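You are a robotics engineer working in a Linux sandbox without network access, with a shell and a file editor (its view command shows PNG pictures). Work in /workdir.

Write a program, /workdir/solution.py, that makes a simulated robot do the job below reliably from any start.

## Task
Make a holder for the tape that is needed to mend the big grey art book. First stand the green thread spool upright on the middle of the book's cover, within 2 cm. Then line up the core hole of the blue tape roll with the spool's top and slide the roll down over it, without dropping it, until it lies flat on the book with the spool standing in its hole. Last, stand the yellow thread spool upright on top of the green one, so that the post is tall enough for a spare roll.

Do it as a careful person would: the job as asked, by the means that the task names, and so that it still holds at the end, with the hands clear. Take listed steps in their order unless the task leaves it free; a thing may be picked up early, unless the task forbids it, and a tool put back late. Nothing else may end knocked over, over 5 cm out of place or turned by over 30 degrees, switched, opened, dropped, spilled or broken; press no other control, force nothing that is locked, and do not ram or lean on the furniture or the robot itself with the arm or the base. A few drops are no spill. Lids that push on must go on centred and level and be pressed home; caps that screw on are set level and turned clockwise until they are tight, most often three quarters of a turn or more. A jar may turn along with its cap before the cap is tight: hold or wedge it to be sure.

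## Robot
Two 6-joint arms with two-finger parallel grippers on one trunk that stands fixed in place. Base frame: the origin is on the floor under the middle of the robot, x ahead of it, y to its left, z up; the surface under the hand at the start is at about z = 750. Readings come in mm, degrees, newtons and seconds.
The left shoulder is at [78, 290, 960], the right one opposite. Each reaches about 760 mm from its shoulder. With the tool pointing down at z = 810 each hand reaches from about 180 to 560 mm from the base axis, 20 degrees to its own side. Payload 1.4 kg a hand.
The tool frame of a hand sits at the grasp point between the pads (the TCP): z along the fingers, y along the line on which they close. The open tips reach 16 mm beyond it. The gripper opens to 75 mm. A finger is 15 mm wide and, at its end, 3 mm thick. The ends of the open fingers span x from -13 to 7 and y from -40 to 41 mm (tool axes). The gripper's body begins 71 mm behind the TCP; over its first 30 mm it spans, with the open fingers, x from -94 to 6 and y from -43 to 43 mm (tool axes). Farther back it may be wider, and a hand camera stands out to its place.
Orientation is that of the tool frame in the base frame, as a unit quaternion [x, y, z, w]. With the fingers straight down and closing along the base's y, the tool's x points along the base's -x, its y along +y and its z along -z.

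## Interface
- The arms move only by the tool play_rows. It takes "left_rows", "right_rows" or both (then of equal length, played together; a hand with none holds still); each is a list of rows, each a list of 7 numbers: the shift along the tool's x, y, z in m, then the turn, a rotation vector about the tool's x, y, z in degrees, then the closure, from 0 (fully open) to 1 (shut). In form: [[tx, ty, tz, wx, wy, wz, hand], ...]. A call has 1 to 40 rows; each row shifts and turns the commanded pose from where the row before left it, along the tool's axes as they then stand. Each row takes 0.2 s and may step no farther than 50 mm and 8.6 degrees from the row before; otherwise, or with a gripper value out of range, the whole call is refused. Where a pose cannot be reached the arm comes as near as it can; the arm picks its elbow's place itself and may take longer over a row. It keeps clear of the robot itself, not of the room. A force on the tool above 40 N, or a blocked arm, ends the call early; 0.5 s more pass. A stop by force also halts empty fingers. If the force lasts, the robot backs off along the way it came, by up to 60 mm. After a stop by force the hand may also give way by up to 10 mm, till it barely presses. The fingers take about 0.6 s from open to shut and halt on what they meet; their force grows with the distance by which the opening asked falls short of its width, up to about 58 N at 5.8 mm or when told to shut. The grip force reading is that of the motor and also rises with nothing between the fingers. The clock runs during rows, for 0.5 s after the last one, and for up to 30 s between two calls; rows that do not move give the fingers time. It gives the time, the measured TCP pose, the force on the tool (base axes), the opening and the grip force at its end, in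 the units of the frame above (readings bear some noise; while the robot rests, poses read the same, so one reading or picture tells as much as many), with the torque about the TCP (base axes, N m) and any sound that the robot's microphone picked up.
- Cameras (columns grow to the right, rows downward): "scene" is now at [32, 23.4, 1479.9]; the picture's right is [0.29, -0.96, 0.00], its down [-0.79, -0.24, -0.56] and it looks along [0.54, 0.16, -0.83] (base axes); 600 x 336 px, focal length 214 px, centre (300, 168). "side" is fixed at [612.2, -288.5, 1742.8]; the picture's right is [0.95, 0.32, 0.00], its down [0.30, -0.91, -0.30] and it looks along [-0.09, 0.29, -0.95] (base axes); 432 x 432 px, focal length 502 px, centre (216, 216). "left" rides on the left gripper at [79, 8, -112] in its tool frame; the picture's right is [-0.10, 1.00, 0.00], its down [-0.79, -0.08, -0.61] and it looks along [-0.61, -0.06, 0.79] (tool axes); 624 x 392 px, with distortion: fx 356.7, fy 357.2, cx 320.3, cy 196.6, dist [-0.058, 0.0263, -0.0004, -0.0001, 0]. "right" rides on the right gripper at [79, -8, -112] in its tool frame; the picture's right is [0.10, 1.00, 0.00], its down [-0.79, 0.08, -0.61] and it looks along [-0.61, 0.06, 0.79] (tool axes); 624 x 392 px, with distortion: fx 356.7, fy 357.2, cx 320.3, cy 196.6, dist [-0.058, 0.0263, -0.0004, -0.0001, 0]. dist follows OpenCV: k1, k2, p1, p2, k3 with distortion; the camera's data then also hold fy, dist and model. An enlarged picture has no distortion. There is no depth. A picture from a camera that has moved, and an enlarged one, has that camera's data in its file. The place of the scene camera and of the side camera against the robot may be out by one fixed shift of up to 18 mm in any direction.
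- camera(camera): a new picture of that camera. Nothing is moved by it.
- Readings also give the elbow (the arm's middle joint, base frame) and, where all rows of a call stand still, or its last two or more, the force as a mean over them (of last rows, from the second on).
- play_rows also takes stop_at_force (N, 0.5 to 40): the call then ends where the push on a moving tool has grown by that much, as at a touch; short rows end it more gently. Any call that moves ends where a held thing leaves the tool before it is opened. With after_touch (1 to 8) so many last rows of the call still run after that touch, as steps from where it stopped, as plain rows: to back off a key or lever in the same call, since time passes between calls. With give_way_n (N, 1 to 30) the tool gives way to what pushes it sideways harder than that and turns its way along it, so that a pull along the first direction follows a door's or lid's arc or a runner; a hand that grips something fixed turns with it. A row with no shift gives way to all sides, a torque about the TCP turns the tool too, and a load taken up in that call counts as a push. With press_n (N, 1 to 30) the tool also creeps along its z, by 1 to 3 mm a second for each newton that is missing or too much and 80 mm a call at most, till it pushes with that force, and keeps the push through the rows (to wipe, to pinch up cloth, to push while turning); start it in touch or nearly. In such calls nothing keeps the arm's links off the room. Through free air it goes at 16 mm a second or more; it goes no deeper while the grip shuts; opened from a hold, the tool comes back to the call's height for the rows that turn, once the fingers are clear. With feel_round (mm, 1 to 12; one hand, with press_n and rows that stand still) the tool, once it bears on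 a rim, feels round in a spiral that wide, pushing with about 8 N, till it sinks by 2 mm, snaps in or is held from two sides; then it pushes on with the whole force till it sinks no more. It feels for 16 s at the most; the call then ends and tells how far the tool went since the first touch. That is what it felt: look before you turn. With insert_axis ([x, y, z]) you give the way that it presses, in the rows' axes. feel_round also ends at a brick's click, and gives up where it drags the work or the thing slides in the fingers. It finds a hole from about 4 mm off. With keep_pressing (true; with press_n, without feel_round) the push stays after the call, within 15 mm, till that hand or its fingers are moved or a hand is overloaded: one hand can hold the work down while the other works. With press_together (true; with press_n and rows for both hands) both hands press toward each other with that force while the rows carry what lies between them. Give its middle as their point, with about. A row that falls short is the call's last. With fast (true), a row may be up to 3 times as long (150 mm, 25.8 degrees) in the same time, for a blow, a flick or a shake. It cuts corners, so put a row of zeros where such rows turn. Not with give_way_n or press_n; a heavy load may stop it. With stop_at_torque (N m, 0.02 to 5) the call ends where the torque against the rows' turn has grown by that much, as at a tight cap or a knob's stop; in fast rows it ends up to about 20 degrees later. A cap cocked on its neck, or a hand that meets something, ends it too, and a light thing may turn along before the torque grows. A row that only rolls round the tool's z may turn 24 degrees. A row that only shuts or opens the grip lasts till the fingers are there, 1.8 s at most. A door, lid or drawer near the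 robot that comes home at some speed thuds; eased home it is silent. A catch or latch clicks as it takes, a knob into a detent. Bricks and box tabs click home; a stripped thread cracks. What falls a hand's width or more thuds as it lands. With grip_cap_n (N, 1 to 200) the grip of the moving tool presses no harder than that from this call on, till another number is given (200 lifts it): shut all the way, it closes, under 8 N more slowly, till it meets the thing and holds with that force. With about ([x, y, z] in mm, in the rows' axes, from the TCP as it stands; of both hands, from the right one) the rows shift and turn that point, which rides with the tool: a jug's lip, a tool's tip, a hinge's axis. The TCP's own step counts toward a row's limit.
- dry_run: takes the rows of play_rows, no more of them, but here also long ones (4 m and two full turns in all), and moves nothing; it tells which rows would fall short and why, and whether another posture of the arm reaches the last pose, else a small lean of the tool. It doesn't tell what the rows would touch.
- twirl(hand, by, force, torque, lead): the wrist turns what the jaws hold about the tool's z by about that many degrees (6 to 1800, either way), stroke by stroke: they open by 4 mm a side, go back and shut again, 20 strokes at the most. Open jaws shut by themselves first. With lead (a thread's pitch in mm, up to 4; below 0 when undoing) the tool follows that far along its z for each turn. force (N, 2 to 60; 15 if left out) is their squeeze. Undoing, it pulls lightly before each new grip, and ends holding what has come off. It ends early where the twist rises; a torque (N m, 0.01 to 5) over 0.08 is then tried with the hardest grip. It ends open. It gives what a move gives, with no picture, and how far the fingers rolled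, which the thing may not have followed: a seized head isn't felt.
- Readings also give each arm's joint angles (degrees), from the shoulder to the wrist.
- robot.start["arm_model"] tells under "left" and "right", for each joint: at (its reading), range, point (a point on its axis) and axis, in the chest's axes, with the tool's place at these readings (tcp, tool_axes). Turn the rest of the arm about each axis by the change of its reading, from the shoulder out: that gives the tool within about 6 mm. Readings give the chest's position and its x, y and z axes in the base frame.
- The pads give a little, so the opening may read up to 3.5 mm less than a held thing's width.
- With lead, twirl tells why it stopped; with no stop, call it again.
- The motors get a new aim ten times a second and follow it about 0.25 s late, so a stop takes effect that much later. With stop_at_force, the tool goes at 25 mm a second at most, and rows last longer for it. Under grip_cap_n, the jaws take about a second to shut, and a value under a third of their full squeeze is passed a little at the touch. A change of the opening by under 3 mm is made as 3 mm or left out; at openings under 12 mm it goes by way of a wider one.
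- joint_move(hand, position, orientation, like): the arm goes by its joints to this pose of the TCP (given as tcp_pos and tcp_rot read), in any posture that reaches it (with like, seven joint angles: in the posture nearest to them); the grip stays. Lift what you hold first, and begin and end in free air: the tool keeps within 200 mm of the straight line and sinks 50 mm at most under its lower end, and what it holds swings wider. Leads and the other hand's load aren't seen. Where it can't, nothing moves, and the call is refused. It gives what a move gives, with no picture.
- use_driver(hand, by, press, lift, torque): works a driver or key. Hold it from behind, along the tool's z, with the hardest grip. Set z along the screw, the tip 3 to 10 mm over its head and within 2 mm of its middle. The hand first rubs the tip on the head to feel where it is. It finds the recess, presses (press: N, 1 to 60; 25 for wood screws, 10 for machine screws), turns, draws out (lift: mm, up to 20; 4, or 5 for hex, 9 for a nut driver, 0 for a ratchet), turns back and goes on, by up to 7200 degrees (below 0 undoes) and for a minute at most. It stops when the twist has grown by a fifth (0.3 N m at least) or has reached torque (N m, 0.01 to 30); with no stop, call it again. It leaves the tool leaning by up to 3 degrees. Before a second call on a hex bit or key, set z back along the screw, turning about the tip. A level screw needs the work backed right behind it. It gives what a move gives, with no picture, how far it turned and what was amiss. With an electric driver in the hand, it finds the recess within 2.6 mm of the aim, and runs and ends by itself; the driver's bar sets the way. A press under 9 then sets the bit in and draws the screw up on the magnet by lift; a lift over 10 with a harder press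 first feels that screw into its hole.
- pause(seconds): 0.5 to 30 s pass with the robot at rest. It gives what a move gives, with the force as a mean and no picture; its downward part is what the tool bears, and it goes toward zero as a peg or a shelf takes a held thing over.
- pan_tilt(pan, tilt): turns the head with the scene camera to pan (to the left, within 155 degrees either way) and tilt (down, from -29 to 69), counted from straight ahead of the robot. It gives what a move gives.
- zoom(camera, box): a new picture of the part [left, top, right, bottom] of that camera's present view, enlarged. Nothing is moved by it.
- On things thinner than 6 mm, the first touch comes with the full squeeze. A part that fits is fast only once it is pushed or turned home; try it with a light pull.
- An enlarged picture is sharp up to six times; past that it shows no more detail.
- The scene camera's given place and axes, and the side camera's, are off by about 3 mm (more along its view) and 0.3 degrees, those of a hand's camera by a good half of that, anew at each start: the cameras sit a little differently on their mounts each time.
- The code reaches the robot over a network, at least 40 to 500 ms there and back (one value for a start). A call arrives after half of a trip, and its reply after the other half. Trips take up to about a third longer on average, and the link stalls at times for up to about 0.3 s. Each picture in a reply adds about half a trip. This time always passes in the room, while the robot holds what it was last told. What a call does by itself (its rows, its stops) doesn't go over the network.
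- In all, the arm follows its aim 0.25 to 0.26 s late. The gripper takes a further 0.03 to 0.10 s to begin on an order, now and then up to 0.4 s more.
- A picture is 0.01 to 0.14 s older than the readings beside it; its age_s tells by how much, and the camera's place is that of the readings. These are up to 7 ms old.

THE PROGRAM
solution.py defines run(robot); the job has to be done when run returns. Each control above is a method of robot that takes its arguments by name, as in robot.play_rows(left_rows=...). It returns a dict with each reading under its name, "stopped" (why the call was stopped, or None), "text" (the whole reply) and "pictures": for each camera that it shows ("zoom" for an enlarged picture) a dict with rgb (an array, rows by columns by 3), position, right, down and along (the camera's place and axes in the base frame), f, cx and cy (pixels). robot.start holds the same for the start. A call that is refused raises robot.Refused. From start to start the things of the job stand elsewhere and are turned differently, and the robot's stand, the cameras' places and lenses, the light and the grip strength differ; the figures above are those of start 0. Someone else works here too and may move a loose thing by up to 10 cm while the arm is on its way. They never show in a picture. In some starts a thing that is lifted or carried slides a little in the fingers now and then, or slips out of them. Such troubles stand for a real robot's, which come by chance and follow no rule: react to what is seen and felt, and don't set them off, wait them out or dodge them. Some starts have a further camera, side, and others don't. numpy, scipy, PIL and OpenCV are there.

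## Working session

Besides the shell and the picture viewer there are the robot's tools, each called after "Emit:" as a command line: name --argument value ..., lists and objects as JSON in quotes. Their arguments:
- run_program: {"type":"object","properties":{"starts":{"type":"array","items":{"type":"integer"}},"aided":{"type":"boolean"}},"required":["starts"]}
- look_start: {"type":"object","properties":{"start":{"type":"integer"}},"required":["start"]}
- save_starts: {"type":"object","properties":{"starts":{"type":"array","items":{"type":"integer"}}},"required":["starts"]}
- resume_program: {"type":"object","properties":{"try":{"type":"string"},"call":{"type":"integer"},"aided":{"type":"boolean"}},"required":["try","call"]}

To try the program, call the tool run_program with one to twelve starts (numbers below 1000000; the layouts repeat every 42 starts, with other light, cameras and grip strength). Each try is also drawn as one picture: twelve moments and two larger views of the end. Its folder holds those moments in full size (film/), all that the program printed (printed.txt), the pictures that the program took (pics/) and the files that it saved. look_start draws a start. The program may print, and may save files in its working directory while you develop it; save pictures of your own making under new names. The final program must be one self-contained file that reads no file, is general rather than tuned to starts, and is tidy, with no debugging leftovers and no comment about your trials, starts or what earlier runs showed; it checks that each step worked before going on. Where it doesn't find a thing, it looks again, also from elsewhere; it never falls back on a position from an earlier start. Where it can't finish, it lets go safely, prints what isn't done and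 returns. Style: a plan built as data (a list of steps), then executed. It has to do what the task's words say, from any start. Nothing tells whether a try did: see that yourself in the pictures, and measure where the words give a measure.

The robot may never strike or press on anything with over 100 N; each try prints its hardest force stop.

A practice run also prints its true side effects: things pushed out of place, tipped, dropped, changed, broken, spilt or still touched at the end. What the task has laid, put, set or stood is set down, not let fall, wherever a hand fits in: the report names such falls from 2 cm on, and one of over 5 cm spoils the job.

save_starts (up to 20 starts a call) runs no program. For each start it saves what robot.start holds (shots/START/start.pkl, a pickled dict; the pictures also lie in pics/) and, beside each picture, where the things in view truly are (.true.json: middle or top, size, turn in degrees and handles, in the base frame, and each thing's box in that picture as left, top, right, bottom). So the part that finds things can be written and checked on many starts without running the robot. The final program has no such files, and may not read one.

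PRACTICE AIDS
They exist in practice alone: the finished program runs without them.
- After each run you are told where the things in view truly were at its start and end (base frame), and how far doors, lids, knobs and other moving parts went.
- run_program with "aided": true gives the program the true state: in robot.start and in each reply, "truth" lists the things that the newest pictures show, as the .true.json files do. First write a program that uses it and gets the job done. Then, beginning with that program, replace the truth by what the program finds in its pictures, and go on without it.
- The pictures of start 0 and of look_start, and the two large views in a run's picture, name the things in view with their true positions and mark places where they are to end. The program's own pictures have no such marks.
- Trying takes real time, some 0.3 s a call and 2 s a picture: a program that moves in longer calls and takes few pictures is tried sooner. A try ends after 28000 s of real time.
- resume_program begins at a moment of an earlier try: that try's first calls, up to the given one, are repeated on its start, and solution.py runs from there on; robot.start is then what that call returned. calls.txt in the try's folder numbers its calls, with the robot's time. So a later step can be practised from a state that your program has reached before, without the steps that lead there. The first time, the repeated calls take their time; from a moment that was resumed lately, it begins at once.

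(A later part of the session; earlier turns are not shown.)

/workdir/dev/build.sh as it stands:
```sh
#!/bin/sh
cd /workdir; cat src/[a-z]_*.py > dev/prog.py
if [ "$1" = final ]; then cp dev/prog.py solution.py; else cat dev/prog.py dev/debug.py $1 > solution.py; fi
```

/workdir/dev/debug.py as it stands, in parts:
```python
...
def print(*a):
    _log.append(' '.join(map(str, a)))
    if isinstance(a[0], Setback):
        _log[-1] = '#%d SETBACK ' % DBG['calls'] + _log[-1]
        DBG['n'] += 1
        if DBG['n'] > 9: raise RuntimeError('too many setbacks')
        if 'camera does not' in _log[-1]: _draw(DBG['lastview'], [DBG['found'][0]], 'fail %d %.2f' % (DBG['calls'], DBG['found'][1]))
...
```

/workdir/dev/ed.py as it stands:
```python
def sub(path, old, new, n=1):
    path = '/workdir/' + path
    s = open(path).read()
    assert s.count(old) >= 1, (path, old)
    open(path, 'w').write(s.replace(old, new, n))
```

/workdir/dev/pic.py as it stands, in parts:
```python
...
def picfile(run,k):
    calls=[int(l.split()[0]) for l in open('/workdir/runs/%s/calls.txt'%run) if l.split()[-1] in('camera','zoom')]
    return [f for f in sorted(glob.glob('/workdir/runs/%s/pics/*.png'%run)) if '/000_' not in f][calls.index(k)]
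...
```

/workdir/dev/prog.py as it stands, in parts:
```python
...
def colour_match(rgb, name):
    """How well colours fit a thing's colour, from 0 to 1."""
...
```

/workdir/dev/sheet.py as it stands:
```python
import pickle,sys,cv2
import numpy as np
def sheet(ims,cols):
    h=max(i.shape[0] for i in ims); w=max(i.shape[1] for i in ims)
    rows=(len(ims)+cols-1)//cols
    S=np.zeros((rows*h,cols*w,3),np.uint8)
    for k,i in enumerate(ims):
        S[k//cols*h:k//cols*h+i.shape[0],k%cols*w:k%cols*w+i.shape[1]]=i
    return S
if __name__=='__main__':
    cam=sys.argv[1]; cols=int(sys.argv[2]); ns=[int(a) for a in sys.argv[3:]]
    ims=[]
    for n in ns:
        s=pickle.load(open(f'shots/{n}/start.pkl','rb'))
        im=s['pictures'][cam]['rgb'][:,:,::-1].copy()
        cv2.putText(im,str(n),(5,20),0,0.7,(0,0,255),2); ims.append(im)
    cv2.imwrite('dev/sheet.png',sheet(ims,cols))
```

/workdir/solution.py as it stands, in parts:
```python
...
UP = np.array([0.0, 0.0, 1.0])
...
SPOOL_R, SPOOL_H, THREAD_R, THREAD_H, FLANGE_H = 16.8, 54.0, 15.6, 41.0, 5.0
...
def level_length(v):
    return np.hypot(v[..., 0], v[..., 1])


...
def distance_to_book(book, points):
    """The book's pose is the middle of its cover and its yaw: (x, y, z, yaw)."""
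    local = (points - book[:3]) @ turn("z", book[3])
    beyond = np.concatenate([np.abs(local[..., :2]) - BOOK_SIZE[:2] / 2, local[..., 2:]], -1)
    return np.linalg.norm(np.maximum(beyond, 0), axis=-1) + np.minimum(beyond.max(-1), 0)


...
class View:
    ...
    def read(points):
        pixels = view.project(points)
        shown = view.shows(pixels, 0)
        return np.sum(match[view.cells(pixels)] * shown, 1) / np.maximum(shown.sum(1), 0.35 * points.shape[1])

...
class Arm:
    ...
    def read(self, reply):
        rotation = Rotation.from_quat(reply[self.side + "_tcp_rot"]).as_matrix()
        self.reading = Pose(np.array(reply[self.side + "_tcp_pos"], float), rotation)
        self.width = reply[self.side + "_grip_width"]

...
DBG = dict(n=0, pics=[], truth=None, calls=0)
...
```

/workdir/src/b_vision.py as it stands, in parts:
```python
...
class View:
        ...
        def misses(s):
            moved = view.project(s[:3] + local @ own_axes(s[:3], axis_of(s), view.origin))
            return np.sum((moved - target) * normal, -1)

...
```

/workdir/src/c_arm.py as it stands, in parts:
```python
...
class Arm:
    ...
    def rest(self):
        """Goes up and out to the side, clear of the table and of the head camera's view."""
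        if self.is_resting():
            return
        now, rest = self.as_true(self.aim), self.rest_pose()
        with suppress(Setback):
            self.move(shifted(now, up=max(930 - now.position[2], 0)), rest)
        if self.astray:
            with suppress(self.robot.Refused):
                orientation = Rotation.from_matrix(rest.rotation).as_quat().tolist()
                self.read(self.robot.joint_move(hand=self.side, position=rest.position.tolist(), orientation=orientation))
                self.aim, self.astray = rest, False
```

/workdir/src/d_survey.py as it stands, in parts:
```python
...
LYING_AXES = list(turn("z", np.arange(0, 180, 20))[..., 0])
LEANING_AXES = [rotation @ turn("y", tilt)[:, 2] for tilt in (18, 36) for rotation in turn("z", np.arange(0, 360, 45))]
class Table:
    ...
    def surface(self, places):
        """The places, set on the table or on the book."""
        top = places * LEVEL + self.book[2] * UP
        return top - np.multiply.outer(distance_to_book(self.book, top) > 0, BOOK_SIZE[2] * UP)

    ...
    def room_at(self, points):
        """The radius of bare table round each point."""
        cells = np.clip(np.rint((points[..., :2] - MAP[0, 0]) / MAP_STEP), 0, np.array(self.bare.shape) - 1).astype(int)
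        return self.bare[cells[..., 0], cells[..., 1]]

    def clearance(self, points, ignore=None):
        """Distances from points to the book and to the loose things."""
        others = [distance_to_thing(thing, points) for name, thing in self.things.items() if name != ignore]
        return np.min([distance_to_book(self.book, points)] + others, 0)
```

```bash
cd /workdir; ls runs/031_start352/*.jpg | xargs -n1 basename | tr '\n' ' '; echo; ls runs/031_start341/*.jpg | xargs -n1 basename | tr '\n' ' '; echo; ls runs/031_start352/pics | tr '\n' ' ' | cut -c1-1500; cat dev/crop.py dev/pic.py
```

```text
d015_see.jpg d017_fail.jpg d030_see.jpg d032_see.jpg d034_see.jpg d036_see.jpg d039_held.jpg d044_held.jpg d062_see.jpg d064_see.jpg d066_see.jpg d069_held.jpg d072_held.jpg d072_see.jpg d074_held.jpg d096_see.jpg d098_see.jpg d100_see.jpg d103_held.jpg d122_see.jpg d124_see.jpg d126_see.jpg d129_held.jpg d133_held.jpg d153_see.jpg d155_see.jpg d157_see.jpg d160_held.jpg d163_held.jpg d163_see.jpg d165_held.jpg d167_held.jpg d171_held.jpg 
d015_see.jpg d017_see.jpg d019_see.jpg d022_held.jpg d025_held.jpg d044_see.jpg d046_see.jpg d048_see.jpg d051_held.jpg d055_held.jpg d072_see.jpg d074_see.jpg d076_see.jpg d079_held.jpg d082_held.jpg d082_see.jpg d084_held.jpg d105_see.jpg d107_see.jpg d109_see.jpg d112_held.jpg d115_held.jpg d133_see.jpg d135_see.jpg d137_see.jpg d140_held.jpg d143_held.jpg d143_see.jpg d164_see.jpg d166_see.jpg d168_see.jpg d171_held.jpg d175_held.jpg d194_see.jpg d196_see.jpg d198_see.jpg d201_held.jpg d204_held.jpg d204_see.jpg d206_held.jpg d208_held.jpg d212_held.jpg 
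000_left.json 000_left.png 000_right.json 000_right.png 000_scene.json 000_scene.png 000_side.json 000_side.png 005_scene.json 005_scene.png 006_zoom.json 006_zoom.png 007_zoom.json 007_zoom.png 008_zoom.json 008_zoom.png 009_zoom.json 009_zoom.png 010_zoom.json 010_zoom.png 015_zoom.json 015_zoom.png 016_zoom.json 016_zoom.png 017_right.json 017_right.png 019_right.json 019_right.png 023_zoom.json 023_zoom.png 024_zoom.json 024_zoom.png 026_zoom.json 026_zoom.png 027_zoom.json 027_zoom.png 028_zoom.json 028_zoom.png 033_zoom.json 033_zoom.png 034_zoom.json 034_zoom.png 035_right.json 035_right.png 037_right.json 037_right.png 040_right.json 040_right.png 042_right.json 042_right.png 046_right.json 046_right.png 048_zoom.json 048_zoom.png 049_zoom.json 049_zoom.png 050_zoom.json 050_zoom.png 051_right.json 051_right.png 063_zoom.json 063_zoom.png 064_zoom.json 064_zoom.png 065_zoom.json 065_zoom.png 066_zoom.json 066_zoom.png 067_zoom.json 067_zoom.png 072_zoom.json 072_zoom.png 073_right.json 073_right.png 075_right.json 075_right.png 078_right.json 078_right.png 081_right.json 081_right.png 084_zoom.json 084_zoom.png 085_right.json 085_right.png 087_right.json 087_right.png 102_zoom.json 102_zoom.png 103_zoom.json 103_zoom.png 104_zoom.json 104_zoom.png 105_zoom.json 105_zoom.png 106_zoom.json 106_zoom.png 111_zoom.json 111_zoom.png 112_zoom.json 112_zoom.png 113_right.json 113_right.png 115_right.json 115_right.png 118_right.json 118_right.png 121_right.json 121_right.png 
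import sys,cv2,glob; sys.path.insert(0,'/workdir/dev')
from sheet import sheet
run=sys.argv[1]; sc=float(sys.argv[2]); x0,y0,x1,y1=map(int,sys.argv[3].split(',')); ims=[]
for k in sys.argv[4:]:
    for f in sorted(glob.glob('/workdir/runs/%s/d%03d_*.jpg'%(run,int(k)))):
        im=cv2.resize(cv2.imread(f)[y0:y1,x0:x1],None,fx=sc,fy=sc,interpolation=cv2.INTER_CUBIC if sc>1 else cv2.INTER_AREA); cv2.putText(im,f.split('/')[-1][:-4],(4,im.shape[0]-6),0,.5,(255,255,0),1); ims.append(im)
cv2.imwrite('/workdir/dev/sheet.png',sheet(ims,max(1,min(len(ims),1500//ims[0].shape[1]))))
import sys; sys.path.insert(0,'/workdir/dev')
import json,glob,cv2,numpy as np
from prog import *
np.set_printoptions(precision=1,suppress=True,linewidth=200)
def picfile(run,k):
    calls=[int(l.split()[0]) for l in open('/workdir/runs/%s/calls.txt'%run) if l.split()[-1] in('camera','zoom')]
    return [f for f in sorted(glob.glob('/workdir/runs/%s/pics/*.png'%run)) if '/000_' not in f][calls.index(k)]
def pic(run,k):
    f=picfile(run,k); c=json.load(open(f[:-4]+'.json')); c['rgb']=cv2.imread(f)[:,:,::-1]; return c
def toolview(run,k):
    f=picfile(run,k); v=View(pic(run,k)); s=1 if 'left' in f else -1
    A=np.array([[-.1*s,1,0],[-.79,-.08*s,-.61],[-.61,-.06*s,.79]]); U,_,V=np.linalg.svd(v.axes.T@A); R=U@V
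    return v,Pose(v.origin-R@[79,8*s,-112],R)
```

```bash
cd /workdir/dev; python3 - <<'E'
from pic import *
from sheet import sheet
ims=[]
for run,ks in (('031_start352',(98,100,124,126,155,157)),('031_start341',(107,109,166,168,196,198)),('031_start348',(17,19,76,78,106,108))):
    for k in ks:
        try: f=picfile(run,k)
        except Exception as e: print(run,k,e); continue
        im=cv2.imread(f)[::-1,::-1]
        m=colour_match(im[...,::-1].astype(np.float32),'green' if '348' in run else 'yellow')
        m[:, :220]=0; m[:,420:]=0; m[:100]=0
        m=cv2.blur(m.astype(np.float32),(41,41)); y,x=np.unravel_index(m.argmax(),m.shape)
        y=int(np.clip(y,100,292)); x=int(np.clip(x,90,534))
        c=cv2.resize(np.ascontiguousarray(im[y-100:y+100,x-90:x+90]),None,fx=1.45,fy=1.45,interpolation=cv2.INTER_CUBIC)
        c=(255*(c/255.)**0.7).astype(np.uint8)
        cv2.putText(c,'%s:%d'%(run[-3:],k),(4,16),0,.6,(0,255,255),2); ims.append(c)
cv2.imwrite('sheet.png',sheet(ims,6))
E
```

```text
031_start348 17 17 is not in list
031_start348 19 19 is not in list
031_start348 76 76 is not in list
031_start348 78 78 is not in list
```

View /workdir/dev/sheet.png

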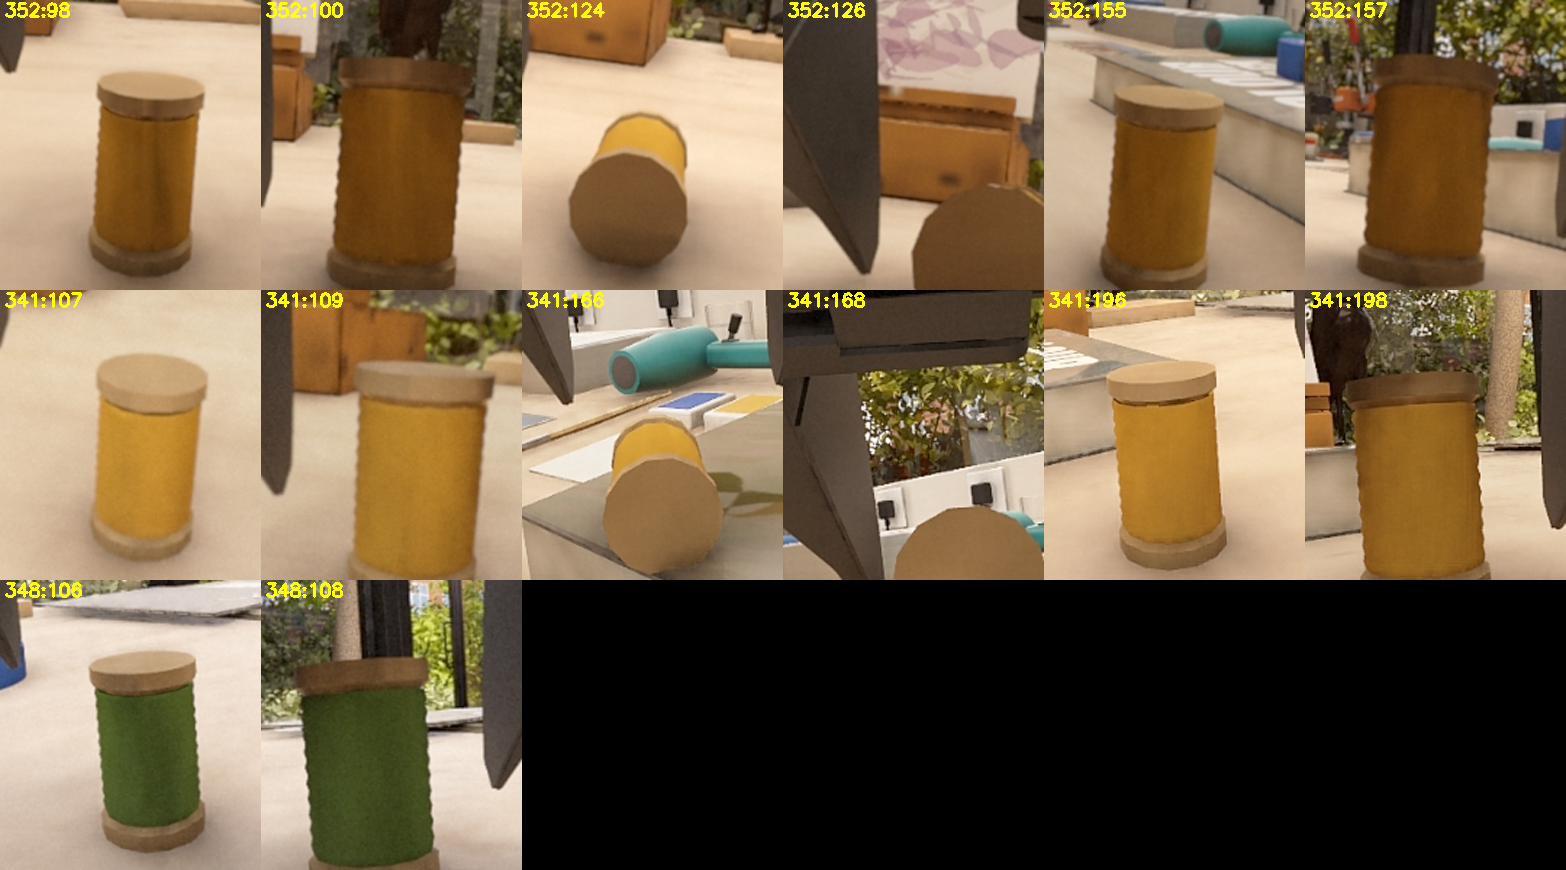

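```bash
cd /workdir; sh dev/build.sh final; wc -l solution.py; python3 -m pyflakes solution.py 2>&1 | head; python3 - <<'E'
import ast,re
src=open('/workdir/solution.py').read(); t=ast.parse(src)
names=[]
for n in ast.walk(t):
    if isinstance(n,(ast.FunctionDef,ast.ClassDef)): names.append(n.name)
for n in t.body:
    if isinstance(n,ast.Assign):
        for x in ast.walk(n.targets[0]):
            if isinstance(x,ast.Name): names.append(x.id)
    if isinstance(n,(ast.Import,ast.ImportFrom)): names+= [a.asname or a.name for a in n.names]
print('unused:',[k for k in names if len(re.findall(r'\b'+k+r'\b',src))<2])
for i,l in enumerate(src.split('\n'),1):
    if len(l)>120: print(i,len(l),l.strip())
print([ (i,l) for i,l in enumerate(src.split('\n'),1) if re.search(r'open\(|pickle|imwrite|truth|DBG|print\(|#',l)])
E
```

```text
1420 solution.py
python3.13: No module named pyflakes
unused: ['run']
312 126 share = np.sum(found & seen & (np.abs(misses(state)) < max(1.2, 0.7 * scale))) / max(seen.sum(), 0.7 * coloured.sum())
478 122 """How far an arm is stretched in a pose, its upper arm's angle from upright and the least room left in its joints."""
565 122 rows = np.append(0, np.cumsum(np.maximum(turned / 7, np.linalg.norm(np.diff(way, axis=0), axis=1) / step) + 1e-6))
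679 122 self.read(self.robot.joint_move(hand=self.side, position=rest.position.tolist(), orientation=orientation))
749 124 ways.append((places + UP * 26, LEANING_AXES, 10) if name == "tape" else (places + UP * SPOOL_R, LYING_AXES, 10))
815 121 near = np.min([level_length(places - thing.centre) for thing in self.things.values()] + [from_book + 20], 0) < 90
852 122 fingers = [(x, side * (opening / 2 + back * thickness(z)), z) for x, z in edge for side in (-1, 1) for back in (0, 1)]
888 122 ways = [(pitch, (np.sign(pitch) * out, 0, 0), out / 4) for pitch in (-90, -65, -40, 50, 70, 90) for out in (3, 9)]
921 122 finger_gap = (distance_to_book(table.book, fingers) + 14 * (table.surface(fingers)[..., 2] > table.floor + 1)).min(-1)
975 122 room = min(table.clearance(roll.centre + along, "tape").min(), table.room_at(roll.centre + lanes[k]) + 10)
[(35, '# ---------------------------------------------------------------- geometry'), (106, '# ---------------------------------------------------------------- vision'), (467, '# ---------------------------------------------------------------- arms'), (683, '# ---------------------------------------------------------------- the table, as the head sees it'), (838, '# ---------------------------------------------------------------- choosing grips, poses and spots'), (1055, '# ---------------------------------------------------------------- taking and setting down'), (1287, '# ---------------------------------------------------------------- the job'), (1338, '        print(f"the {LABEL[step.name]} is not found" if table.book is not None else "the book is not found")'), (1367, '            print(setback)'), (1399, '        print(setback)'), (1420, '    print("Not done: " + "; ".join(step.text for step in steps) if steps else "The tape holder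 stands.")')]
```

```bash
cd /workdir/dev && python3 - <<'E'
from ed import sub
sub('src/b_vision.py','''        share = np.sum(found & seen & (np.abs(misses(state)) < max(1.2, 0.7 * scale))) / max(seen.sum(), 0.7 * coloured.sum())
''','''        close = np.abs(misses(state)) < max(1.2, 0.7 * scale)
        share = np.sum(found & seen & close) / max(seen.sum(), 0.7 * coloured.sum())
''')
sub('src/c_arm.py','''"""How far an arm is stretched in a pose, its upper arm's angle from upright and the least room left in its joints."""''','''"""An arm's stretch in a pose, its upper arm's angle from upright and the least room left in its joints."""''')
sub('src/c_arm.py','''        rows = np.append(0, np.cumsum(np.maximum(turned / 7, np.linalg.norm(np.diff(way, axis=0), axis=1) / step) + 1e-6))
''','''        moved = np.linalg.norm(np.diff(way, axis=0), axis=1)
        rows = np.append(0, np.cumsum(np.maximum(turned / 7, moved / step) + 1e-6))
''')
sub('src/c_arm.py','''                orientation = Rotation.from_matrix(rest.rotation).as_quat().tolist()
                self.read(self.robot.joint_move(hand=self.side, position=rest.position.tolist(), orientation=orientation))
''','''                position, orientation = rest.position.tolist(), Rotation.from_matrix(rest.rotation).as_quat().tolist()
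                self.read(self.robot.joint_move(hand=self.side, position=position, orientation=orientation))
''')
sub('src/d_survey.py','''            ways.append((places + UP * 26, LEANING_AXES, 10) if name == "tape" else (places + UP * SPOOL_R, LYING_AXES, 10))
''','''            height, axes = (26, LEANING_AXES) if name == "tape" else (SPOOL_R, LYING_AXES)
            ways.append((places + UP * height, axes, 10))
''')
sub('src/d_survey.py','''        near = np.min([level_length(places - thing.centre) for thing in self.things.values()] + [from_book + 20], 0) < 90
''','''        from_things = [level_length(places - thing.centre) for thing in self.things.values()]
        near = np.min(from_things + [from_book + 20], 0) < 90
''')
sub('src/e_plan.py','''    fingers = [(x, side * (opening / 2 + back * thickness(z)), z) for x, z in edge for side in (-1, 1) for back in (0, 1)]
''','''    fingers = [(x, side * (opening / 2 + back * thickness(z)), z)
               for x, z in edge for side in (-1, 1) for back in (0, 1)]
''')
sub('src/e_plan.py','''        ways = [(pitch, (np.sign(pitch) * out, 0, 0), out / 4) for pitch in (-90, -65, -40, 50, 70, 90) for out in (3, 9)]
''','''        ways = [(pitch, (np.sign(pitch) * out, 0, 0), out / 4)
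                for pitch in (-90, -65, -40, 50, 70, 90) for out in (3, 9)]
''')
sub('src/e_plan.py','''    finger_gap = (distance_to_book(table.book, fingers) + 14 * (table.surface(fingers)[..., 2] > table.floor + 1)).min(-1)
''','''    over_book = table.surface(fingers)[..., 2] > table.floor + 1
    finger_gap = (distance_to_book(table.book, fingers) + 14 * over_book).min(-1)
''')
sub('src/e_plan.py','''                room = min(table.clearance(roll.centre + along, "tape").min(), table.room_at(roll.centre + lanes[k]) + 10)
''','''                passing = table.clearance(roll.centre + along, "tape").min()
                room = min(passing, table.room_at(roll.centre + lanes[k]) + 10)
''')
E
cd /workdir; sh dev/build.sh final; awk 'length>120' solution.py; python3 -c "import solution" && cd dev && python3 t4.py 42 43 55 59 81; rm -rf /workdir/__pycache__; md5sum /workdir/solution.py
```

```text
0 | gL c1 p49 d381 | tR c7 p45 d452> tL c2 p48 d312 | yL c1 p53 d408 1s
1 | gL c2 p53 d462 | tHR c14 p50 d491> tR c6 p45 d452> tL c2 p45 d353 | yR c5 p41 d308> yL c1 p49 d297 4s
13 | gL c9 p56 d447 | yR c0 p45 d439> tHR c26 p58 d493> tR c14 p45 d446> tL c9 p51 d295 | yL c8 p56 d312 10s
17 | gR c21 p53 d477> gL c10 p56 d312 | tR c19 p48 d486> tL c12 p51 d361 | yL c13 p56 d481 11s
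39 | gL c5 p53 d472 | tHR c40 p66 d495> tR c17 p45 d451> tL c11 p51 d501 | yR c10 p41 d345> yL c5 p56 d450 5s
d9be4ffd712b2ed65cafd3777b58453d  /workdir/solution.py
```

Emit:
run_program --starts '[42000,42001,42002,42003,42004,42005,42006,42007,42008,42009,42010,42011]'

```text
start 42000: the program ran to its end; ended at 150 s after 132 calls; force stops 0; side effects: none; picture: runs/032_start42000/film.png
truly, at the start (base frame, mm): thread spool middle [465.0, 22.0, 777.0], turned -91.0 degrees; art book middle [647.0, 142.0, 768.0], turned 89.0 degrees; masking tape middle [664.0, -215.0, 762.0], turned -40.0 degrees; thread spool middle [488.0, -85.0, 777.0], turned 61.0 degrees
truly, at the end (base frame, mm): thread spool middle [647.0, 134.0, 813.0], turned -114.0 degrees; art book middle [647.0, 142.0, 768.0], turned 89.0 degrees; masking tape middle [650.0, 142.0, 798.0], turned -7.0 degrees; thread spool middle [642.0, 136.0, 867.0], turned 86.0 degrees
truly, parts that move: table easel drawer slides from 0 (shut) to 150 (open) mm: 0 at the start, 0 to 0 on the way, 0 at the end; paint dryer power switch turns from 0 (shut) to 50 (open) degrees: -0 at the start, -0 to -0 on the way, -0 at the end
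The tape holder stands.

start 42001: the program ran to its end; ended at 233 s after 185 calls; force stops 0; side effects: none; picture: runs/032_start42001/film.png
truly, at the start (base frame, mm): thread spool middle [535.0, -141.0, 777.0], turned 179.0 degrees; art book middle [641.0, 113.0, 768.0], turned 11.0 degrees; masking tape middle [739.0, -177.0, 762.0], turned -123.0 degrees; thread spool middle [502.0, -252.0, 777.0], turned 148.0 degrees
truly, at the end (base frame, mm): thread spool middle [646.0, 110.0, 813.0], turned -163.0 degrees; art book middle [641.0, 113.0, 768.0], turned 11.0 degrees; masking tape middle [649.0, 117.0, 798.0], turned -53.0 degrees; thread spool middle [645.0, 108.0, 867.0], turned -163.0 degrees
truly, parts that move: table easel drawer slides from 0 (shut) to 150 (open) mm: 0 at the start, 0 to 0 on the way, 0 at the end; paint dryer power switch turns from 0 (shut) to 50 (open) degrees: -0 at the start, -0 to -0 on the way, -0 at the end
The tape holder stands.

start 42002: the program ran to its end; ended at 367 s after 217 calls; force stops 0; side effects: none; picture: runs/032_start42002/film.png
truly, at the start (base frame, mm): thread spool middle [486.0, -164.0, 777.0], turned -5.0 degrees; art book middle [636.0, 123.0, 768.0], turned -98.0 degrees; masking tape middle [742.0, -184.0, 762.0], turned 175.0 degrees; thread spool middle [641.0, -247.0, 777.0], turned -141.0 degrees
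truly, at the end (base frame, mm): thread spool middle [638.0, 124.0, 813.0], turned 41.0 degrees; art book middle [636.0, 123.0, 768.0], turned -98.0 degrees; masking tape middle [644.0, 130.0, 798.0], turned -111.0 degrees; thread spool middle [635.0, 124.0, 867.0], turned -73.0 degrees
truly, parts that move: table easel drawer slides from 0 (shut) to 150 (open) mm: 0 at the start, 0 to 0 on the way, 0 at the end; paint dryer power switch turns from 0 (shut) to 50 (open) degrees: -0 at the start, -0 to -0 on the way, -0 at the end
the hand camera does not find the green spool where it was
The tape holder stands.

start 42003: the program ran to its end; ended at 265 s after 186 calls; force stops 0; side effects: none; picture: runs/032_start42003/film.png
truly, at the start (base frame, mm): thread spool middle [497.0, 13.0, 777.0], turned -31.0 degrees; art book middle [661.0, 191.0, 768.0], turned 92.0 degrees; masking tape middle [728.0, -123.0, 762.0], turned 33.0 degrees; thread spool middle [507.0, -93.0, 777.0], turned 72.0 degrees
truly, at the end (base frame, mm): thread spool middle [663.0, 197.0, 813.0], turned -71.0 degrees; art book middle [661.0, 191.0, 768.0], turned 92.0 degrees; masking tape middle [662.0, 189.0, 798.0], turned 57.0 degrees; thread spool middle [663.0, 196.0, 867.0], turned 103.0 degrees
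truly, parts that move: table easel drawer slides from 0 (shut) to 150 (open) mm: 0 at the start, 0 to 0 on the way, 0 at the end
the hand camera does not find the tape roll where it was
the hand camera does not find the tape roll where it was
The tape holder stands.

start 42004: the program ran to its end; ended at 258 s after 168 calls; force stops 0; side effects: none; picture: runs/032_start42004/film.png
truly, at the start (base frame, mm): thread spool middle [525.0, -31.0, 777.0], turned -56.0 degrees; art book middle [592.0, 178.0, 768.0], turned 5.0 degrees; masking tape middle [724.0, -145.0, 762.0], turned 71.0 degrees; thread spool middle [462.0, -120.0, 777.0], turned -73.0 degrees
truly, at the end (base frame, mm): thread spool middle [595.0, 175.0, 813.0], turned -5.0 degrees; art book middle [592.0, 178.0, 768.0], turned 5.0 degrees; masking tape middle [594.0, 166.0, 798.0], turned 83.0 degrees; thread spool middle [589.0, 177.0, 867.0], turned -14.0 degrees
truly, parts that move: table easel drawer slides from 0 (shut) to 150 (open) mm: 0 at the start, 0 to 0 on the way, 0 at the end
The tape holder stands.

start 42005: the program ran to its end; ended at 239 s after 175 calls; force stops 0; side effects: none; picture: runs/032_start42005/film.png
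truly, at the start (base frame, mm): thread spool middle [570.0, -104.0, 777.0], turned 9.0 degrees; art book middle [637.0, 168.0, 768.0], turned 175.0 degrees; masking tape middle [716.0, -125.0, 762.0], turned -116.0 degrees; thread spool middle [572.0, -190.0, 777.0], turned 147.0 degrees
truly, at the end (base frame, mm): thread spool middle [642.0, 162.0, 813.0], turned 40.0 degrees; art book middle [637.0, 168.0, 768.0], turned 175.0 degrees; masking tape middle [644.0, 170.0, 798.0], turned -63.0 degrees; thread spool middle [638.0, 163.0, 867.0], turned -154.0 degrees
truly, parts that move: table easel drawer slides from 0 (shut) to 150 (open) mm: 0 at the start, 0 to 0 on the way, 0 at the end; paint dryer power switch turns from 0 (shut) to 50 (open) degrees: -0 at the start, -0 to -0 on the way, -0 at the end
The tape holder stands.

start 42006: the program ran to its end; ended at 133 s after 119 calls; force stops 0; side effects: none; picture: runs/032_start42006/film.png
truly, at the start (base frame, mm): thread spool middle [578.0, -164.0, 777.0], turned -111.0 degrees; art book middle [603.0, 59.0, 768.0], turned -173.0 degrees; masking tape middle [579.0, -323.0, 762.0], turned 66.0 degrees; thread spool middle [397.0, -222.0, 777.0], turned -81.0 degrees
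truly, at the end (base frame, mm): thread spool middle [602.0, 64.0, 813.0], turned -108.0 degrees; art book middle [603.0, 59.0, 768.0], turned -173.0 degrees; masking tape middle [607.0, 59.0, 798.0], turned 86.0 degrees; thread spool middle [599.0, 64.0, 867.0], turned -42.0 degrees
truly, parts that move: table easel drawer slides from 0 (shut) to 150 (open) mm: 0 at the start, 0 to 0 on the way, 0 at the end; paint dryer power switch turns from 0 (shut) to 50 (open) degrees: -0 at the start, -0 to -0 on the way, -0 at the end
the hand camera does not find the tape roll where it was
The tape holder stands.

start 42007: the program ran to its end; ended at 262 s after 177 calls; force stops 0; side effects: none; picture: runs/032_start42007/film.png
truly, at the start (base frame, mm): thread spool middle [520.0, -179.0, 777.0], turned 166.0 degrees; art book middle [605.0, 125.0, 768.0], turned -176.0 degrees; masking tape middle [729.0, -252.0, 762.0], turned 29.0 degrees; thread spool middle [590.0, -257.0, 777.0], turned -151.0 degrees
truly, at the end (base frame, mm): thread spool middle [606.0, 124.0, 813.0], turned -164.0 degrees; art book middle [605.0, 125.0, 768.0], turned -176.0 degrees; masking tape middle [610.0, 132.0, 798.0], turned 76.0 degrees; thread spool middle [601.0, 126.0, 867.0], turned -100.0 degrees
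truly, parts that move: table easel drawer slides from 0 (shut) to 150 (open) mm: 0 at the start, 0 to 0 on the way, 0 at the end; paint dryer power switch turns from 0 (shut) to 50 (open) degrees: -0 at the start, -0 to -0 on the way, -0 at the end
The tape holder stands.

start 42008: the program ran to its end; ended at 115 s after 104 calls; force stops 0; side effects: none; picture: runs/032_start42008/film.png
truly, at the start (base frame, mm): thread spool middle [466.0, -150.0, 777.0], turned 65.0 degrees; art book middle [582.0, 64.0, 768.0], turned 8.0 degrees; masking tape middle [691.0, -243.0, 762.0], turned -98.0 degrees; thread spool middle [500.0, -302.0, 777.0], turned -133.0 degrees
truly, at the end (base frame, mm): thread spool middle [578.0, 56.0, 813.0], turned 116.0 degrees; art book middle [582.0, 64.0, 768.0], turned 8.0 degrees; masking tape middle [587.0, 53.0, 798.0], turned -58.0 degrees; thread spool middle [580.0, 57.0, 867.0], turned -103.0 degrees
truly, parts that move: table easel drawer slides from 0 (shut) to 150 (open) mm: 0 at the start, 0 to 0 on the way, 0 at the end
The tape holder stands.

start 42009: the program ran to its end; ended at 152 s after 121 calls; force stops 0; side effects: none; picture: runs/032_start42009/film.png
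truly, at the start (base frame, mm): thread spool middle [477.0, -143.0, 777.0], turned -81.0 degrees; art book middle [655.0, -25.0, 768.0], turned -176.0 degrees; masking tape middle [786.0, -311.0, 762.0], turned -46.0 degrees; thread spool middle [451.0, -398.0, 777.0], turned -121.0 degrees
truly, at the end (base frame, mm): thread spool middle [657.0, -28.0, 813.0], turned -77.0 degrees; art book middle [655.0, -25.0, 768.0], turned -176.0 degrees; masking tape middle [654.0, -21.0, 798.0], turned 6.0 degrees; thread spool middle [660.0, -27.0, 867.0], turned -82.0 degrees
truly, parts that move: table easel drawer slides from 0 (shut) to 150 (open) mm: 0 at the start, 0 to 0 on the way, 0 at the end; paint dryer power switch turns from 0 (shut) to 50 (open) degrees: -0 at the start, -0 to -0 on the way, -0 at the end
The tape holder stands.

start 42010: the program ran to its end; ended at 176 s after 117 calls; force stops 0; side effects: none; picture: runs/032_start42010/film.png
truly, at the start (base frame, mm): thread spool middle [522.0, 49.0, 777.0], turned -17.0 degrees; art book middle [372.0, 255.0, 768.0], turned -4.0 degrees; masking tape middle [641.0, -46.0, 762.0], turned -115.0 degrees; thread spool middle [376.0, -202.0, 777.0], turned -133.0 degrees
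truly, at the end (base frame, mm): thread spool middle [371.0, 251.0, 813.0], turned -34.0 degrees; art book middle [372.0, 255.0, 768.0], turned -4.0 degrees; masking tape middle [379.0, 245.0, 798.0], turned -89.0 degrees; thread spool middle [367.0, 252.0, 867.0], turned -52.0 degrees; blank watercolour board middle [565.0, 455.0, 751.0], turned -90.0 degrees
truly, parts that move: table easel drawer slides from 0 (shut) to 150 (open) mm: 0 at the start, 0 to 0 on the way, 0 at the end
the green spool has been moved
The tape holder stands.

start 42011: the program ran to its end; ended at 175 s after 132 calls; force stops 0; side effects: none; picture: runs/032_start42011/film.png
truly, at the start (base frame, mm): thread spool middle [498.0, -131.0, 777.0], turned -18.0 degrees; art book middle [638.0, 108.0, 768.0], turned -176.0 degrees; masking tape middle [698.0, -256.0, 762.0], turned 116.0 degrees; thread spool middle [474.0, -214.0, 777.0], turned -68.0 degrees
truly, at the end (base frame, mm): thread spool middle [642.0, 110.0, 813.0], turned 4.0 degrees; art book middle [638.0, 108.0, 768.0], turned -176.0 degrees; masking tape middle [644.0, 100.0, 798.0], turned 171.0 degrees; thread spool middle [638.0, 110.0, 867.0], turned -41.0 degrees
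truly, parts that move: table easel drawer slides from 0 (shut) to 150 (open) mm: 0 at the start, 0 to 0 on the way, 0 at the end; paint dryer power switch turns from 0 (shut) to 50 (open) degrees: -0 at the start, -0 to -0 on the way, -0 at the end
The tape holder stands.
```

Emit:
run_program --starts '[42012,42013,42014,42015,42016,42017,42018,42019,42020,42021,42022,42023]'

```text
start 42012: the program ran to its end; ended at 202 s after 132 calls; force stops 0; side effects: none; picture: runs/033_start42012/film.png
truly, at the start (base frame, mm): thread spool middle [537.0, -82.0, 777.0], turned 88.0 degrees; art book middle [661.0, 164.0, 768.0], turned 10.0 degrees; masking tape middle [681.0, -81.0, 762.0], turned -97.0 degrees; thread spool middle [493.0, -204.0, 777.0], turned -11.0 degrees
truly, at the end (base frame, mm): thread spool middle [662.0, 160.0, 813.0], turned 114.0 degrees; art book middle [661.0, 164.0, 768.0], turned 10.0 degrees; masking tape middle [666.0, 170.0, 798.0], turned -31.0 degrees; thread spool middle [655.0, 162.0, 867.0], turned 29.0 degrees
truly, parts that move: table easel drawer slides from 0 (shut) to 150 (open) mm: 0 at the start, 0 to 0 on the way, 0 at the end; paint dryer power switch turns from 0 (shut) to 50 (open) degrees: -0 at the start, -0 to -0 on the way, -0 at the end
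The tape holder stands.

start 42013: the program ran to its end; ended at 273 s after 196 calls; force stops 0; side effects: none; picture: runs/033_start42013/film.png
truly, at the start (base frame, mm): thread spool middle [487.0, -151.0, 777.0], turned -9.0 degrees; art book middle [681.0, 64.0, 768.0], turned 174.0 degrees; masking tape middle [777.0, -254.0, 762.0], turned 10.0 degrees; thread spool middle [639.0, -249.0, 777.0], turned 166.0 degrees
truly, at the end (base frame, mm): thread spool middle [683.0, 55.0, 813.0], turned 19.0 degrees; art book middle [681.0, 64.0, 768.0], turned 174.0 degrees; masking tape middle [681.0, 47.0, 798.0], turned 32.0 degrees; thread spool middle [679.0, 57.0, 867.0], turned -152.0 degrees
truly, parts that move: table easel drawer slides from 0 (shut) to 150 (open) mm: 0 at the start, 0 to 0 on the way, 0 at the end; paint dryer power switch turns from 0 (shut) to 50 (open) degrees: -0 at the start, -0 to -0 on the way, -0 at the end
the green spool has been moved
The tape holder stands.

start 42014: the program ran to its end; ended at 237 s after 173 calls; force stops 0; side effects: none; picture: runs/033_start42014/film.png
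truly, at the start (base frame, mm): thread spool middle [481.0, 30.0, 777.0], turned 95.0 degrees; art book middle [698.0, 213.0, 768.0], turned 82.0 degrees; masking tape middle [688.0, -103.0, 762.0], turned -165.0 degrees; thread spool middle [575.0, -182.0, 777.0], turned 79.0 degrees
truly, at the end (base frame, mm): thread spool middle [696.0, 213.0, 813.0], turned 115.0 degrees; art book middle [698.0, 213.0, 768.0], turned 82.0 degrees; masking tape middle [694.0, 203.0, 798.0], turned -147.0 degrees; thread spool middle [695.0, 212.0, 867.0], turned 147.0 degrees
truly, parts that move: table easel drawer slides from 0 (shut) to 150 (open) mm: 0 at the start, 0 to 0 on the way, 0 at the end
the hand camera does not find the tape roll where it was
The tape holder stands.

start 42015: the program ran to its end; ended at 180 s after 163 calls; force stops 0; side effects: none; picture: runs/033_start42015/film.png
truly, at the start (base frame, mm): thread spool middle [597.0, -68.0, 777.0], turned -68.0 degrees; art book middle [597.0, 158.0, 768.0], turned -9.0 degrees; masking tape middle [712.0, -106.0, 762.0], turned -110.0 degrees; thread spool middle [581.0, -275.0, 777.0], turned -112.0 degrees
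truly, at the end (base frame, mm): thread spool middle [599.0, 153.0, 813.0], turned -71.0 degrees; art book middle [597.0, 158.0, 768.0], turned -9.0 degrees; masking tape middle [599.0, 145.0, 798.0], turned -74.0 degrees; thread spool middle [594.0, 154.0, 867.0], turned -34.0 degrees
truly, parts that move: table easel drawer slides from 0 (shut) to 150 (open) mm: 0 at the start, 0 to 0 on the way, 0 at the end
The tape holder stands.

start 42016: the program ran to its end; ended at 132 s after 104 calls; force stops 0; side effects: none; picture: runs/033_start42016/film.png
truly, at the start (base frame, mm): thread spool middle [398.0, -274.0, 777.0], turned -162.0 degrees; art book middle [618.0, -66.0, 768.0], turned 84.0 degrees; masking tape middle [724.0, -325.0, 762.0], turned -115.0 degrees; thread spool middle [454.0, -366.0, 777.0], turned 127.0 degrees
truly, at the end (base frame, mm): thread spool middle [622.0, -67.0, 813.0], turned 176.0 degrees; art book middle [618.0, -66.0, 768.0], turned 84.0 degrees; masking tape middle [628.0, -75.0, 798.0], turned -74.0 degrees; thread spool middle [619.0, -69.0, 867.0], turned 146.0 degrees
truly, parts that move: table easel drawer slides from 0 (shut) to 150 (open) mm: 0 at the start, 0 to 0 on the way, 0 at the end; paint dryer power switch turns from 0 (shut) to 50 (open) degrees: -0 at the start, -0 to -0 on the way, -0 at the end
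The tape holder stands.

start 42017: the program ran to its end; ended at 262 s after 174 calls; force stops 0; side effects: none; picture: runs/033_start42017/film.png
truly, at the start (base frame, mm): thread spool middle [663.0, -67.0, 777.0], turned -107.0 degrees; art book middle [712.0, 128.0, 768.0], turned -177.0 degrees; masking tape middle [707.0, -219.0, 762.0], turned -146.0 degrees; thread spool middle [556.0, -141.0, 777.0], turned 161.0 degrees
truly, at the end (base frame, mm): thread spool middle [715.0, 122.0, 813.0], turned -54.0 degrees; art book middle [712.0, 128.0, 768.0], turned -177.0 degrees; masking tape middle [710.0, 116.0, 798.0], turned -127.0 degrees; thread spool middle [716.0, 120.0, 867.0], turned -170.0 degrees
truly, parts that move: table easel drawer slides from 0 (shut) to 150 (open) mm: 0 at the start, 0 to 0 on the way, 0 at the end; paint dryer power switch turns from 0 (shut) to 50 (open) degrees: -0 at the start, -0 to -0 on the way, -0 at the end
something has been moved
The tape holder stands.

start 42018: the program ran to its end; ended at 179 s after 158 calls; force stops 0; side effects: none; picture: runs/033_start42018/film.png
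truly, at the start (base frame, mm): thread spool middle [380.0, -136.0, 777.0], turned 74.0 degrees; art book middle [573.0, -16.0, 768.0], turned 50.0 degrees; masking tape middle [472.0, -363.0, 762.0], turned -50.0 degrees; thread spool middle [306.0, -146.0, 777.0], turned -170.0 degrees
truly, at the end (base frame, mm): thread spool middle [569.0, -24.0, 813.0], turned 89.0 degrees; art book middle [573.0, -16.0, 768.0], turned 50.0 degrees; masking tape middle [575.0, -31.0, 798.0], turned -29.0 degrees; thread spool middle [565.0, -21.0, 867.0], turned -50.0 degrees; drawing folder middle [279.0, -718.0, 766.0], turned 137.0 degrees; sketchbook middle [124.0, -746.0, 761.0], turned 137.0 degrees; sketchbook middle [141.0, -750.0, 755.0], turned 132.0 degrees
truly, parts that move: table easel drawer slides from 0 (shut) to 150 (open) mm: 0 at the start, 0 to 0 on the way, 0 at the end; paint dryer power switch turns from 0 (shut) to 50 (open) degrees: -0 at the start, -0 to -0 on the way, -0 at the end
something has been moved
the left arm was stopped: it does not reach so far
the fingers do not get to the yellow spool
The tape holder stands.

start 42019: the program ran to its end; ended at 245 s after 195 calls; force stops 0; side effects: none; picture: runs/033_start42019/film.png
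truly, at the start (base frame, mm): thread spool middle [636.0, -105.0, 777.0], turned 7.0 degrees; art book middle [656.0, 108.0, 768.0], turned -70.0 degrees; masking tape middle [677.0, -215.0, 762.0], turned 68.0 degrees; thread spool middle [508.0, -204.0, 777.0], turned 115.0 degrees
truly, at the end (base frame, mm): thread spool middle [653.0, 100.0, 813.0], turned 47.0 degrees; art book middle [656.0, 108.0, 768.0], turned -70.0 degrees; masking tape middle [652.0, 91.0, 798.0], turned 63.0 degrees; thread spool middle [653.0, 98.0, 867.0], turned 157.0 degrees
truly, parts that move: table easel drawer slides from 0 (shut) to 150 (open) mm: 0 at the start, 0 to 0 on the way, 0 at the end
The tape holder stands.

start 42020: the program ran to its end; ended at 170 s after 136 calls; force stops 0; side effects: none; picture: runs/033_start42020/film.png
truly, at the start (base frame, mm): thread spool middle [482.0, -53.0, 777.0], turned -93.0 degrees; art book middle [648.0, 117.0, 768.0], turned 89.0 degrees; masking tape middle [730.0, -268.0, 762.0], turned -21.0 degrees; thread spool middle [441.0, -211.0, 777.0], turned -34.0 degrees
truly, at the end (base frame, mm): thread spool middle [648.0, 109.0, 813.0], turned -36.0 degrees; art book middle [648.0, 117.0, 768.0], turned 89.0 degrees; masking tape middle [647.0, 103.0, 798.0], turned 9.0 degrees; thread spool middle [646.0, 109.0, 867.0], turned -4.0 degrees
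truly, parts that move: table easel drawer slides from 0 (shut) to 150 (open) mm: 0 at the start, 0 to 0 on the way, 0 at the end; paint dryer power switch turns from 0 (shut) to 50 (open) degrees: -0 at the start, -0 to -0 on the way, -0 at the end
The tape holder stands.

start 42021: the program ran to its end; ended at 213 s after 178 calls; force stops 0; side effects: none; picture: runs/033_start42021/film.png
truly, at the start (base frame, mm): thread spool middle [702.0, -23.0, 777.0], turned 158.0 degrees; art book middle [630.0, 181.0, 768.0], turned 0.0 degrees; masking tape middle [745.0, -192.0, 762.0], turned -150.0 degrees; thread spool middle [494.0, -114.0, 777.0], turned -92.0 degrees
truly, at the end (base frame, mm): thread spool middle [629.0, 175.0, 813.0], turned -163.0 degrees; art book middle [630.0, 181.0, 768.0], turned 0.0 degrees; masking tape middle [629.0, 167.0, 798.0], turned -109.0 degrees; thread spool middle [626.0, 175.0, 867.0], turned -62.0 degrees
truly, parts that move: table easel drawer slides from 0 (shut) to 150 (open) mm: 0 at the start, 0 to 0 on the way, 0 at the end
The tape holder stands.

start 42022: the program ran to its end; ended at 211 s after 168 calls; force stops 0; side effects: none; picture: runs/033_start42022/film.png
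truly, at the start (base frame, mm): thread spool middle [463.0, 104.0, 777.0], turned 30.0 degrees; art book middle [524.0, 309.0, 768.0], turned -90.0 degrees; masking tape middle [754.0, 33.0, 762.0], turned -173.0 degrees; thread spool middle [474.0, -122.0, 777.0], turned -154.0 degrees
truly, at the end (base frame, mm): thread spool middle [526.0, 308.0, 813.0], turned 31.0 degrees; art book middle [524.0, 309.0, 768.0], turned -90.0 degrees; masking tape middle [526.0, 316.0, 798.0], turned -146.0 degrees; thread spool middle [524.0, 307.0, 867.0], turned -111.0 degrees
truly, parts that move: table easel drawer slides from 0 (shut) to 150 (open) mm: 0 at the start, 0 to 0 on the way, 0 at the end
the hand camera does not find the green spool where it was
The tape holder stands.

start 42023: the program ran to its end; ended at 300 s after 222 calls; force stops 0; side effects: none; picture: runs/033_start42023/film.png
truly, at the start (base frame, mm): thread spool middle [483.0, -97.0, 777.0], turned 88.0 degrees; art book middle [683.0, 96.0, 768.0], turned 98.0 degrees; masking tape middle [763.0, -229.0, 762.0], turned 21.0 degrees; thread spool middle [553.0, -263.0, 777.0], turned 59.0 degrees
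truly, at the end (base frame, mm): thread spool middle [683.0, 97.0, 813.0], turned 117.0 degrees; art book middle [683.0, 96.0, 768.0], turned 98.0 degrees; masking tape middle [684.0, 105.0, 798.0], turned 87.0 degrees; thread spool middle [681.0, 96.0, 867.0], turned 125.0 degrees
truly, parts that move: table easel drawer slides from 0 (shut) to 150 (open) mm: 0 at the start, 0 to 0 on the way, 0 at the end; paint dryer power switch turns from 0 (shut) to 50 (open) degrees: -0 at the start, -0 to -0 on the way, -0 at the end
the hand camera does not find the tape roll where it was
The tape holder stands.
```

```bash
cd /workdir; cat runs/033_start42018/calls.txt | awk '{printf "%s | ", $0} END {print ""}' | cut -c1-5000; ls runs/033_start42018/film
```

```text
1 5.8 s play_rows | 2 9.3 s play_rows | 3 10.7 s pan_tilt | 4 10.8 s camera | 5 10.8 s zoom | 6 11.6 s zoom | 7 11.9 s zoom | 8 12.1 s zoom | 9 12.3 s zoom | 10 13.5 s play_rows | 11 18.1 s play_rows | 12 19.2 s play_rows | 13 19.3 s zoom | 14 19.6 s zoom | 15 20.9 s play_rows | 16 25.5 s play_rows | 17 25.5 s zoom | 18 26.3 s zoom | 19 26.6 s zoom | 20 26.8 s zoom | 21 27.1 s zoom | 22 28.2 s play_rows | 23 33.2 s play_rows | 24 34.6 s play_rows | 25 34.7 s zoom | 26 35.0 s camera | 27 36.9 s play_rows | 28 37.0 s camera | 29 38.6 s play_rows | 30 38.6 s camera | 31 39.5 s play_rows | 32 39.6 s camera | 33 41.1 s play_rows | 34 42.7 s play_rows | 35 42.8 s camera | 36 45.5 s play_rows | 37 46.3 s play_rows | 38 46.4 s zoom | 39 46.5 s camera | 40 47.8 s play_rows | 41 48.9 s play_rows | 42 49.7 s play_rows | 43 50.5 s play_rows | 44 51.2 s play_rows | 45 52.0 s play_rows | 46 52.8 s play_rows | 47 54.0 s play_rows | 48 55.8 s play_rows | 49 60.8 s play_rows | 50 60.8 s zoom | 51 61.5 s zoom | 52 61.8 s zoom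 | 53 62.0 s zoom | 54 62.2 s zoom | 55 63.6 s play_rows | 56 66.5 s play_rows | 57 67.8 s play_rows | 58 67.9 s zoom | 59 68.0 s camera | 60 69.8 s play_rows | 61 69.9 s camera | 62 71.4 s play_rows | 63 71.5 s camera | 64 72.8 s play_rows | 65 74.3 s play_rows | 66 74.4 s camera | 67 78.1 s play_rows | 68 78.1 s zoom | 69 78.3 s camera | 70 81.1 s play_rows | 71 81.2 s camera | 72 82.2 s play_rows | 73 83.2 s play_rows | 74 84.4 s play_rows | 75 85.4 s play_rows | 76 86.1 s play_rows | 77 86.9 s play_rows | 78 87.7 s play_rows | 79 88.4 s play_rows | 80 89.2 s play_rows | 81 90.4 s play_rows | 82 92.1 s play_rows | 83 96.9 s play_rows | 84 97.0 s zoom | 85 97.7 s zoom | 86 98.0 s zoom | 87 98.2 s zoom | 88 98.3 s zoom | 89 98.6 s zoom | 90 99.8 s play_rows | 91 105.3 s play_rows | 92 106.5 s play_rows | 93 106.6 s zoom | 94 106.8 s camera | 95 108.5 s play_rows | 96 108.6 s camera | 97 109.6 s play_rows | 98 110.8 s play_rows | 99 117.0 s play_rows | 100 117.8 s joint_move | 101 117.9 s zoom | 102 118.5 s zoom | 103 118.8 s zoom | 104 119.0 s zoom | 105 119.2 s zoom | 106 120.4 s play_rows | 107 126.1 s play_rows | 108 127.3 s play_rows | 109 127.4 s zoom | 110 127.5 s camera | 111 129.2 s play_rows | 112 129.3 s camera | 113 130.6 s play_rows | 114 130.7 s camera | 115 131.6 s play_rows | 116 131.7 s camera | 117 132.6 s play_rows | 118 132.7 s camera | 119 134.0 s play_rows | 120 140.6 s play_rows | 121 141.4 s joint_move | 122 141.5 s zoom | 123 142.2 s zoom | 124 142.4 s zoom | 125 142.7 s zoom | 126 142.9 s zoom | 127 144.1 s play_rows | 128 150.3 s play_rows | 129 151.4 s play_rows | 130 151.5 s zoom | 131 151.6 s camera | 132 153.4 s play_rows | 133 153.4 s camera | 134 155.0 s play_rows | 135 155.1 s camera | 136 156.0 s play_rows | 137 156.0 s camera | 138 157.0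 s play_rows | 139 157.1 s camera | 140 158.6 s play_rows | 141 160.2 s play_rows | 142 160.2 s camera | 143 163.9 s play_rows | 144 163.9 s zoom | 145 164.1 s camera | 146 166.5 s play_rows | 147 166.6 s camera | 148 167.9 s play_rows | 149 167.9 s camera | 150 169.7 s play_rows | 151 171.4 s play_rows | 152 176.4 s play_rows | 153 177.2 s joint_move | 154 177.3 s zoom | 155 177.9 s zoom | 156 178.2 s zoom | 157 178.4 s zoom | 158 178.7 s zoom | 
00_0s.png
01_11s.png
02_33s.png
03_46s.png
04_61s.png
05_72s.png
06_88s.png
07_105s.png
08_126s.png
09_141s.png
10_168s.png
11_179s.png
```

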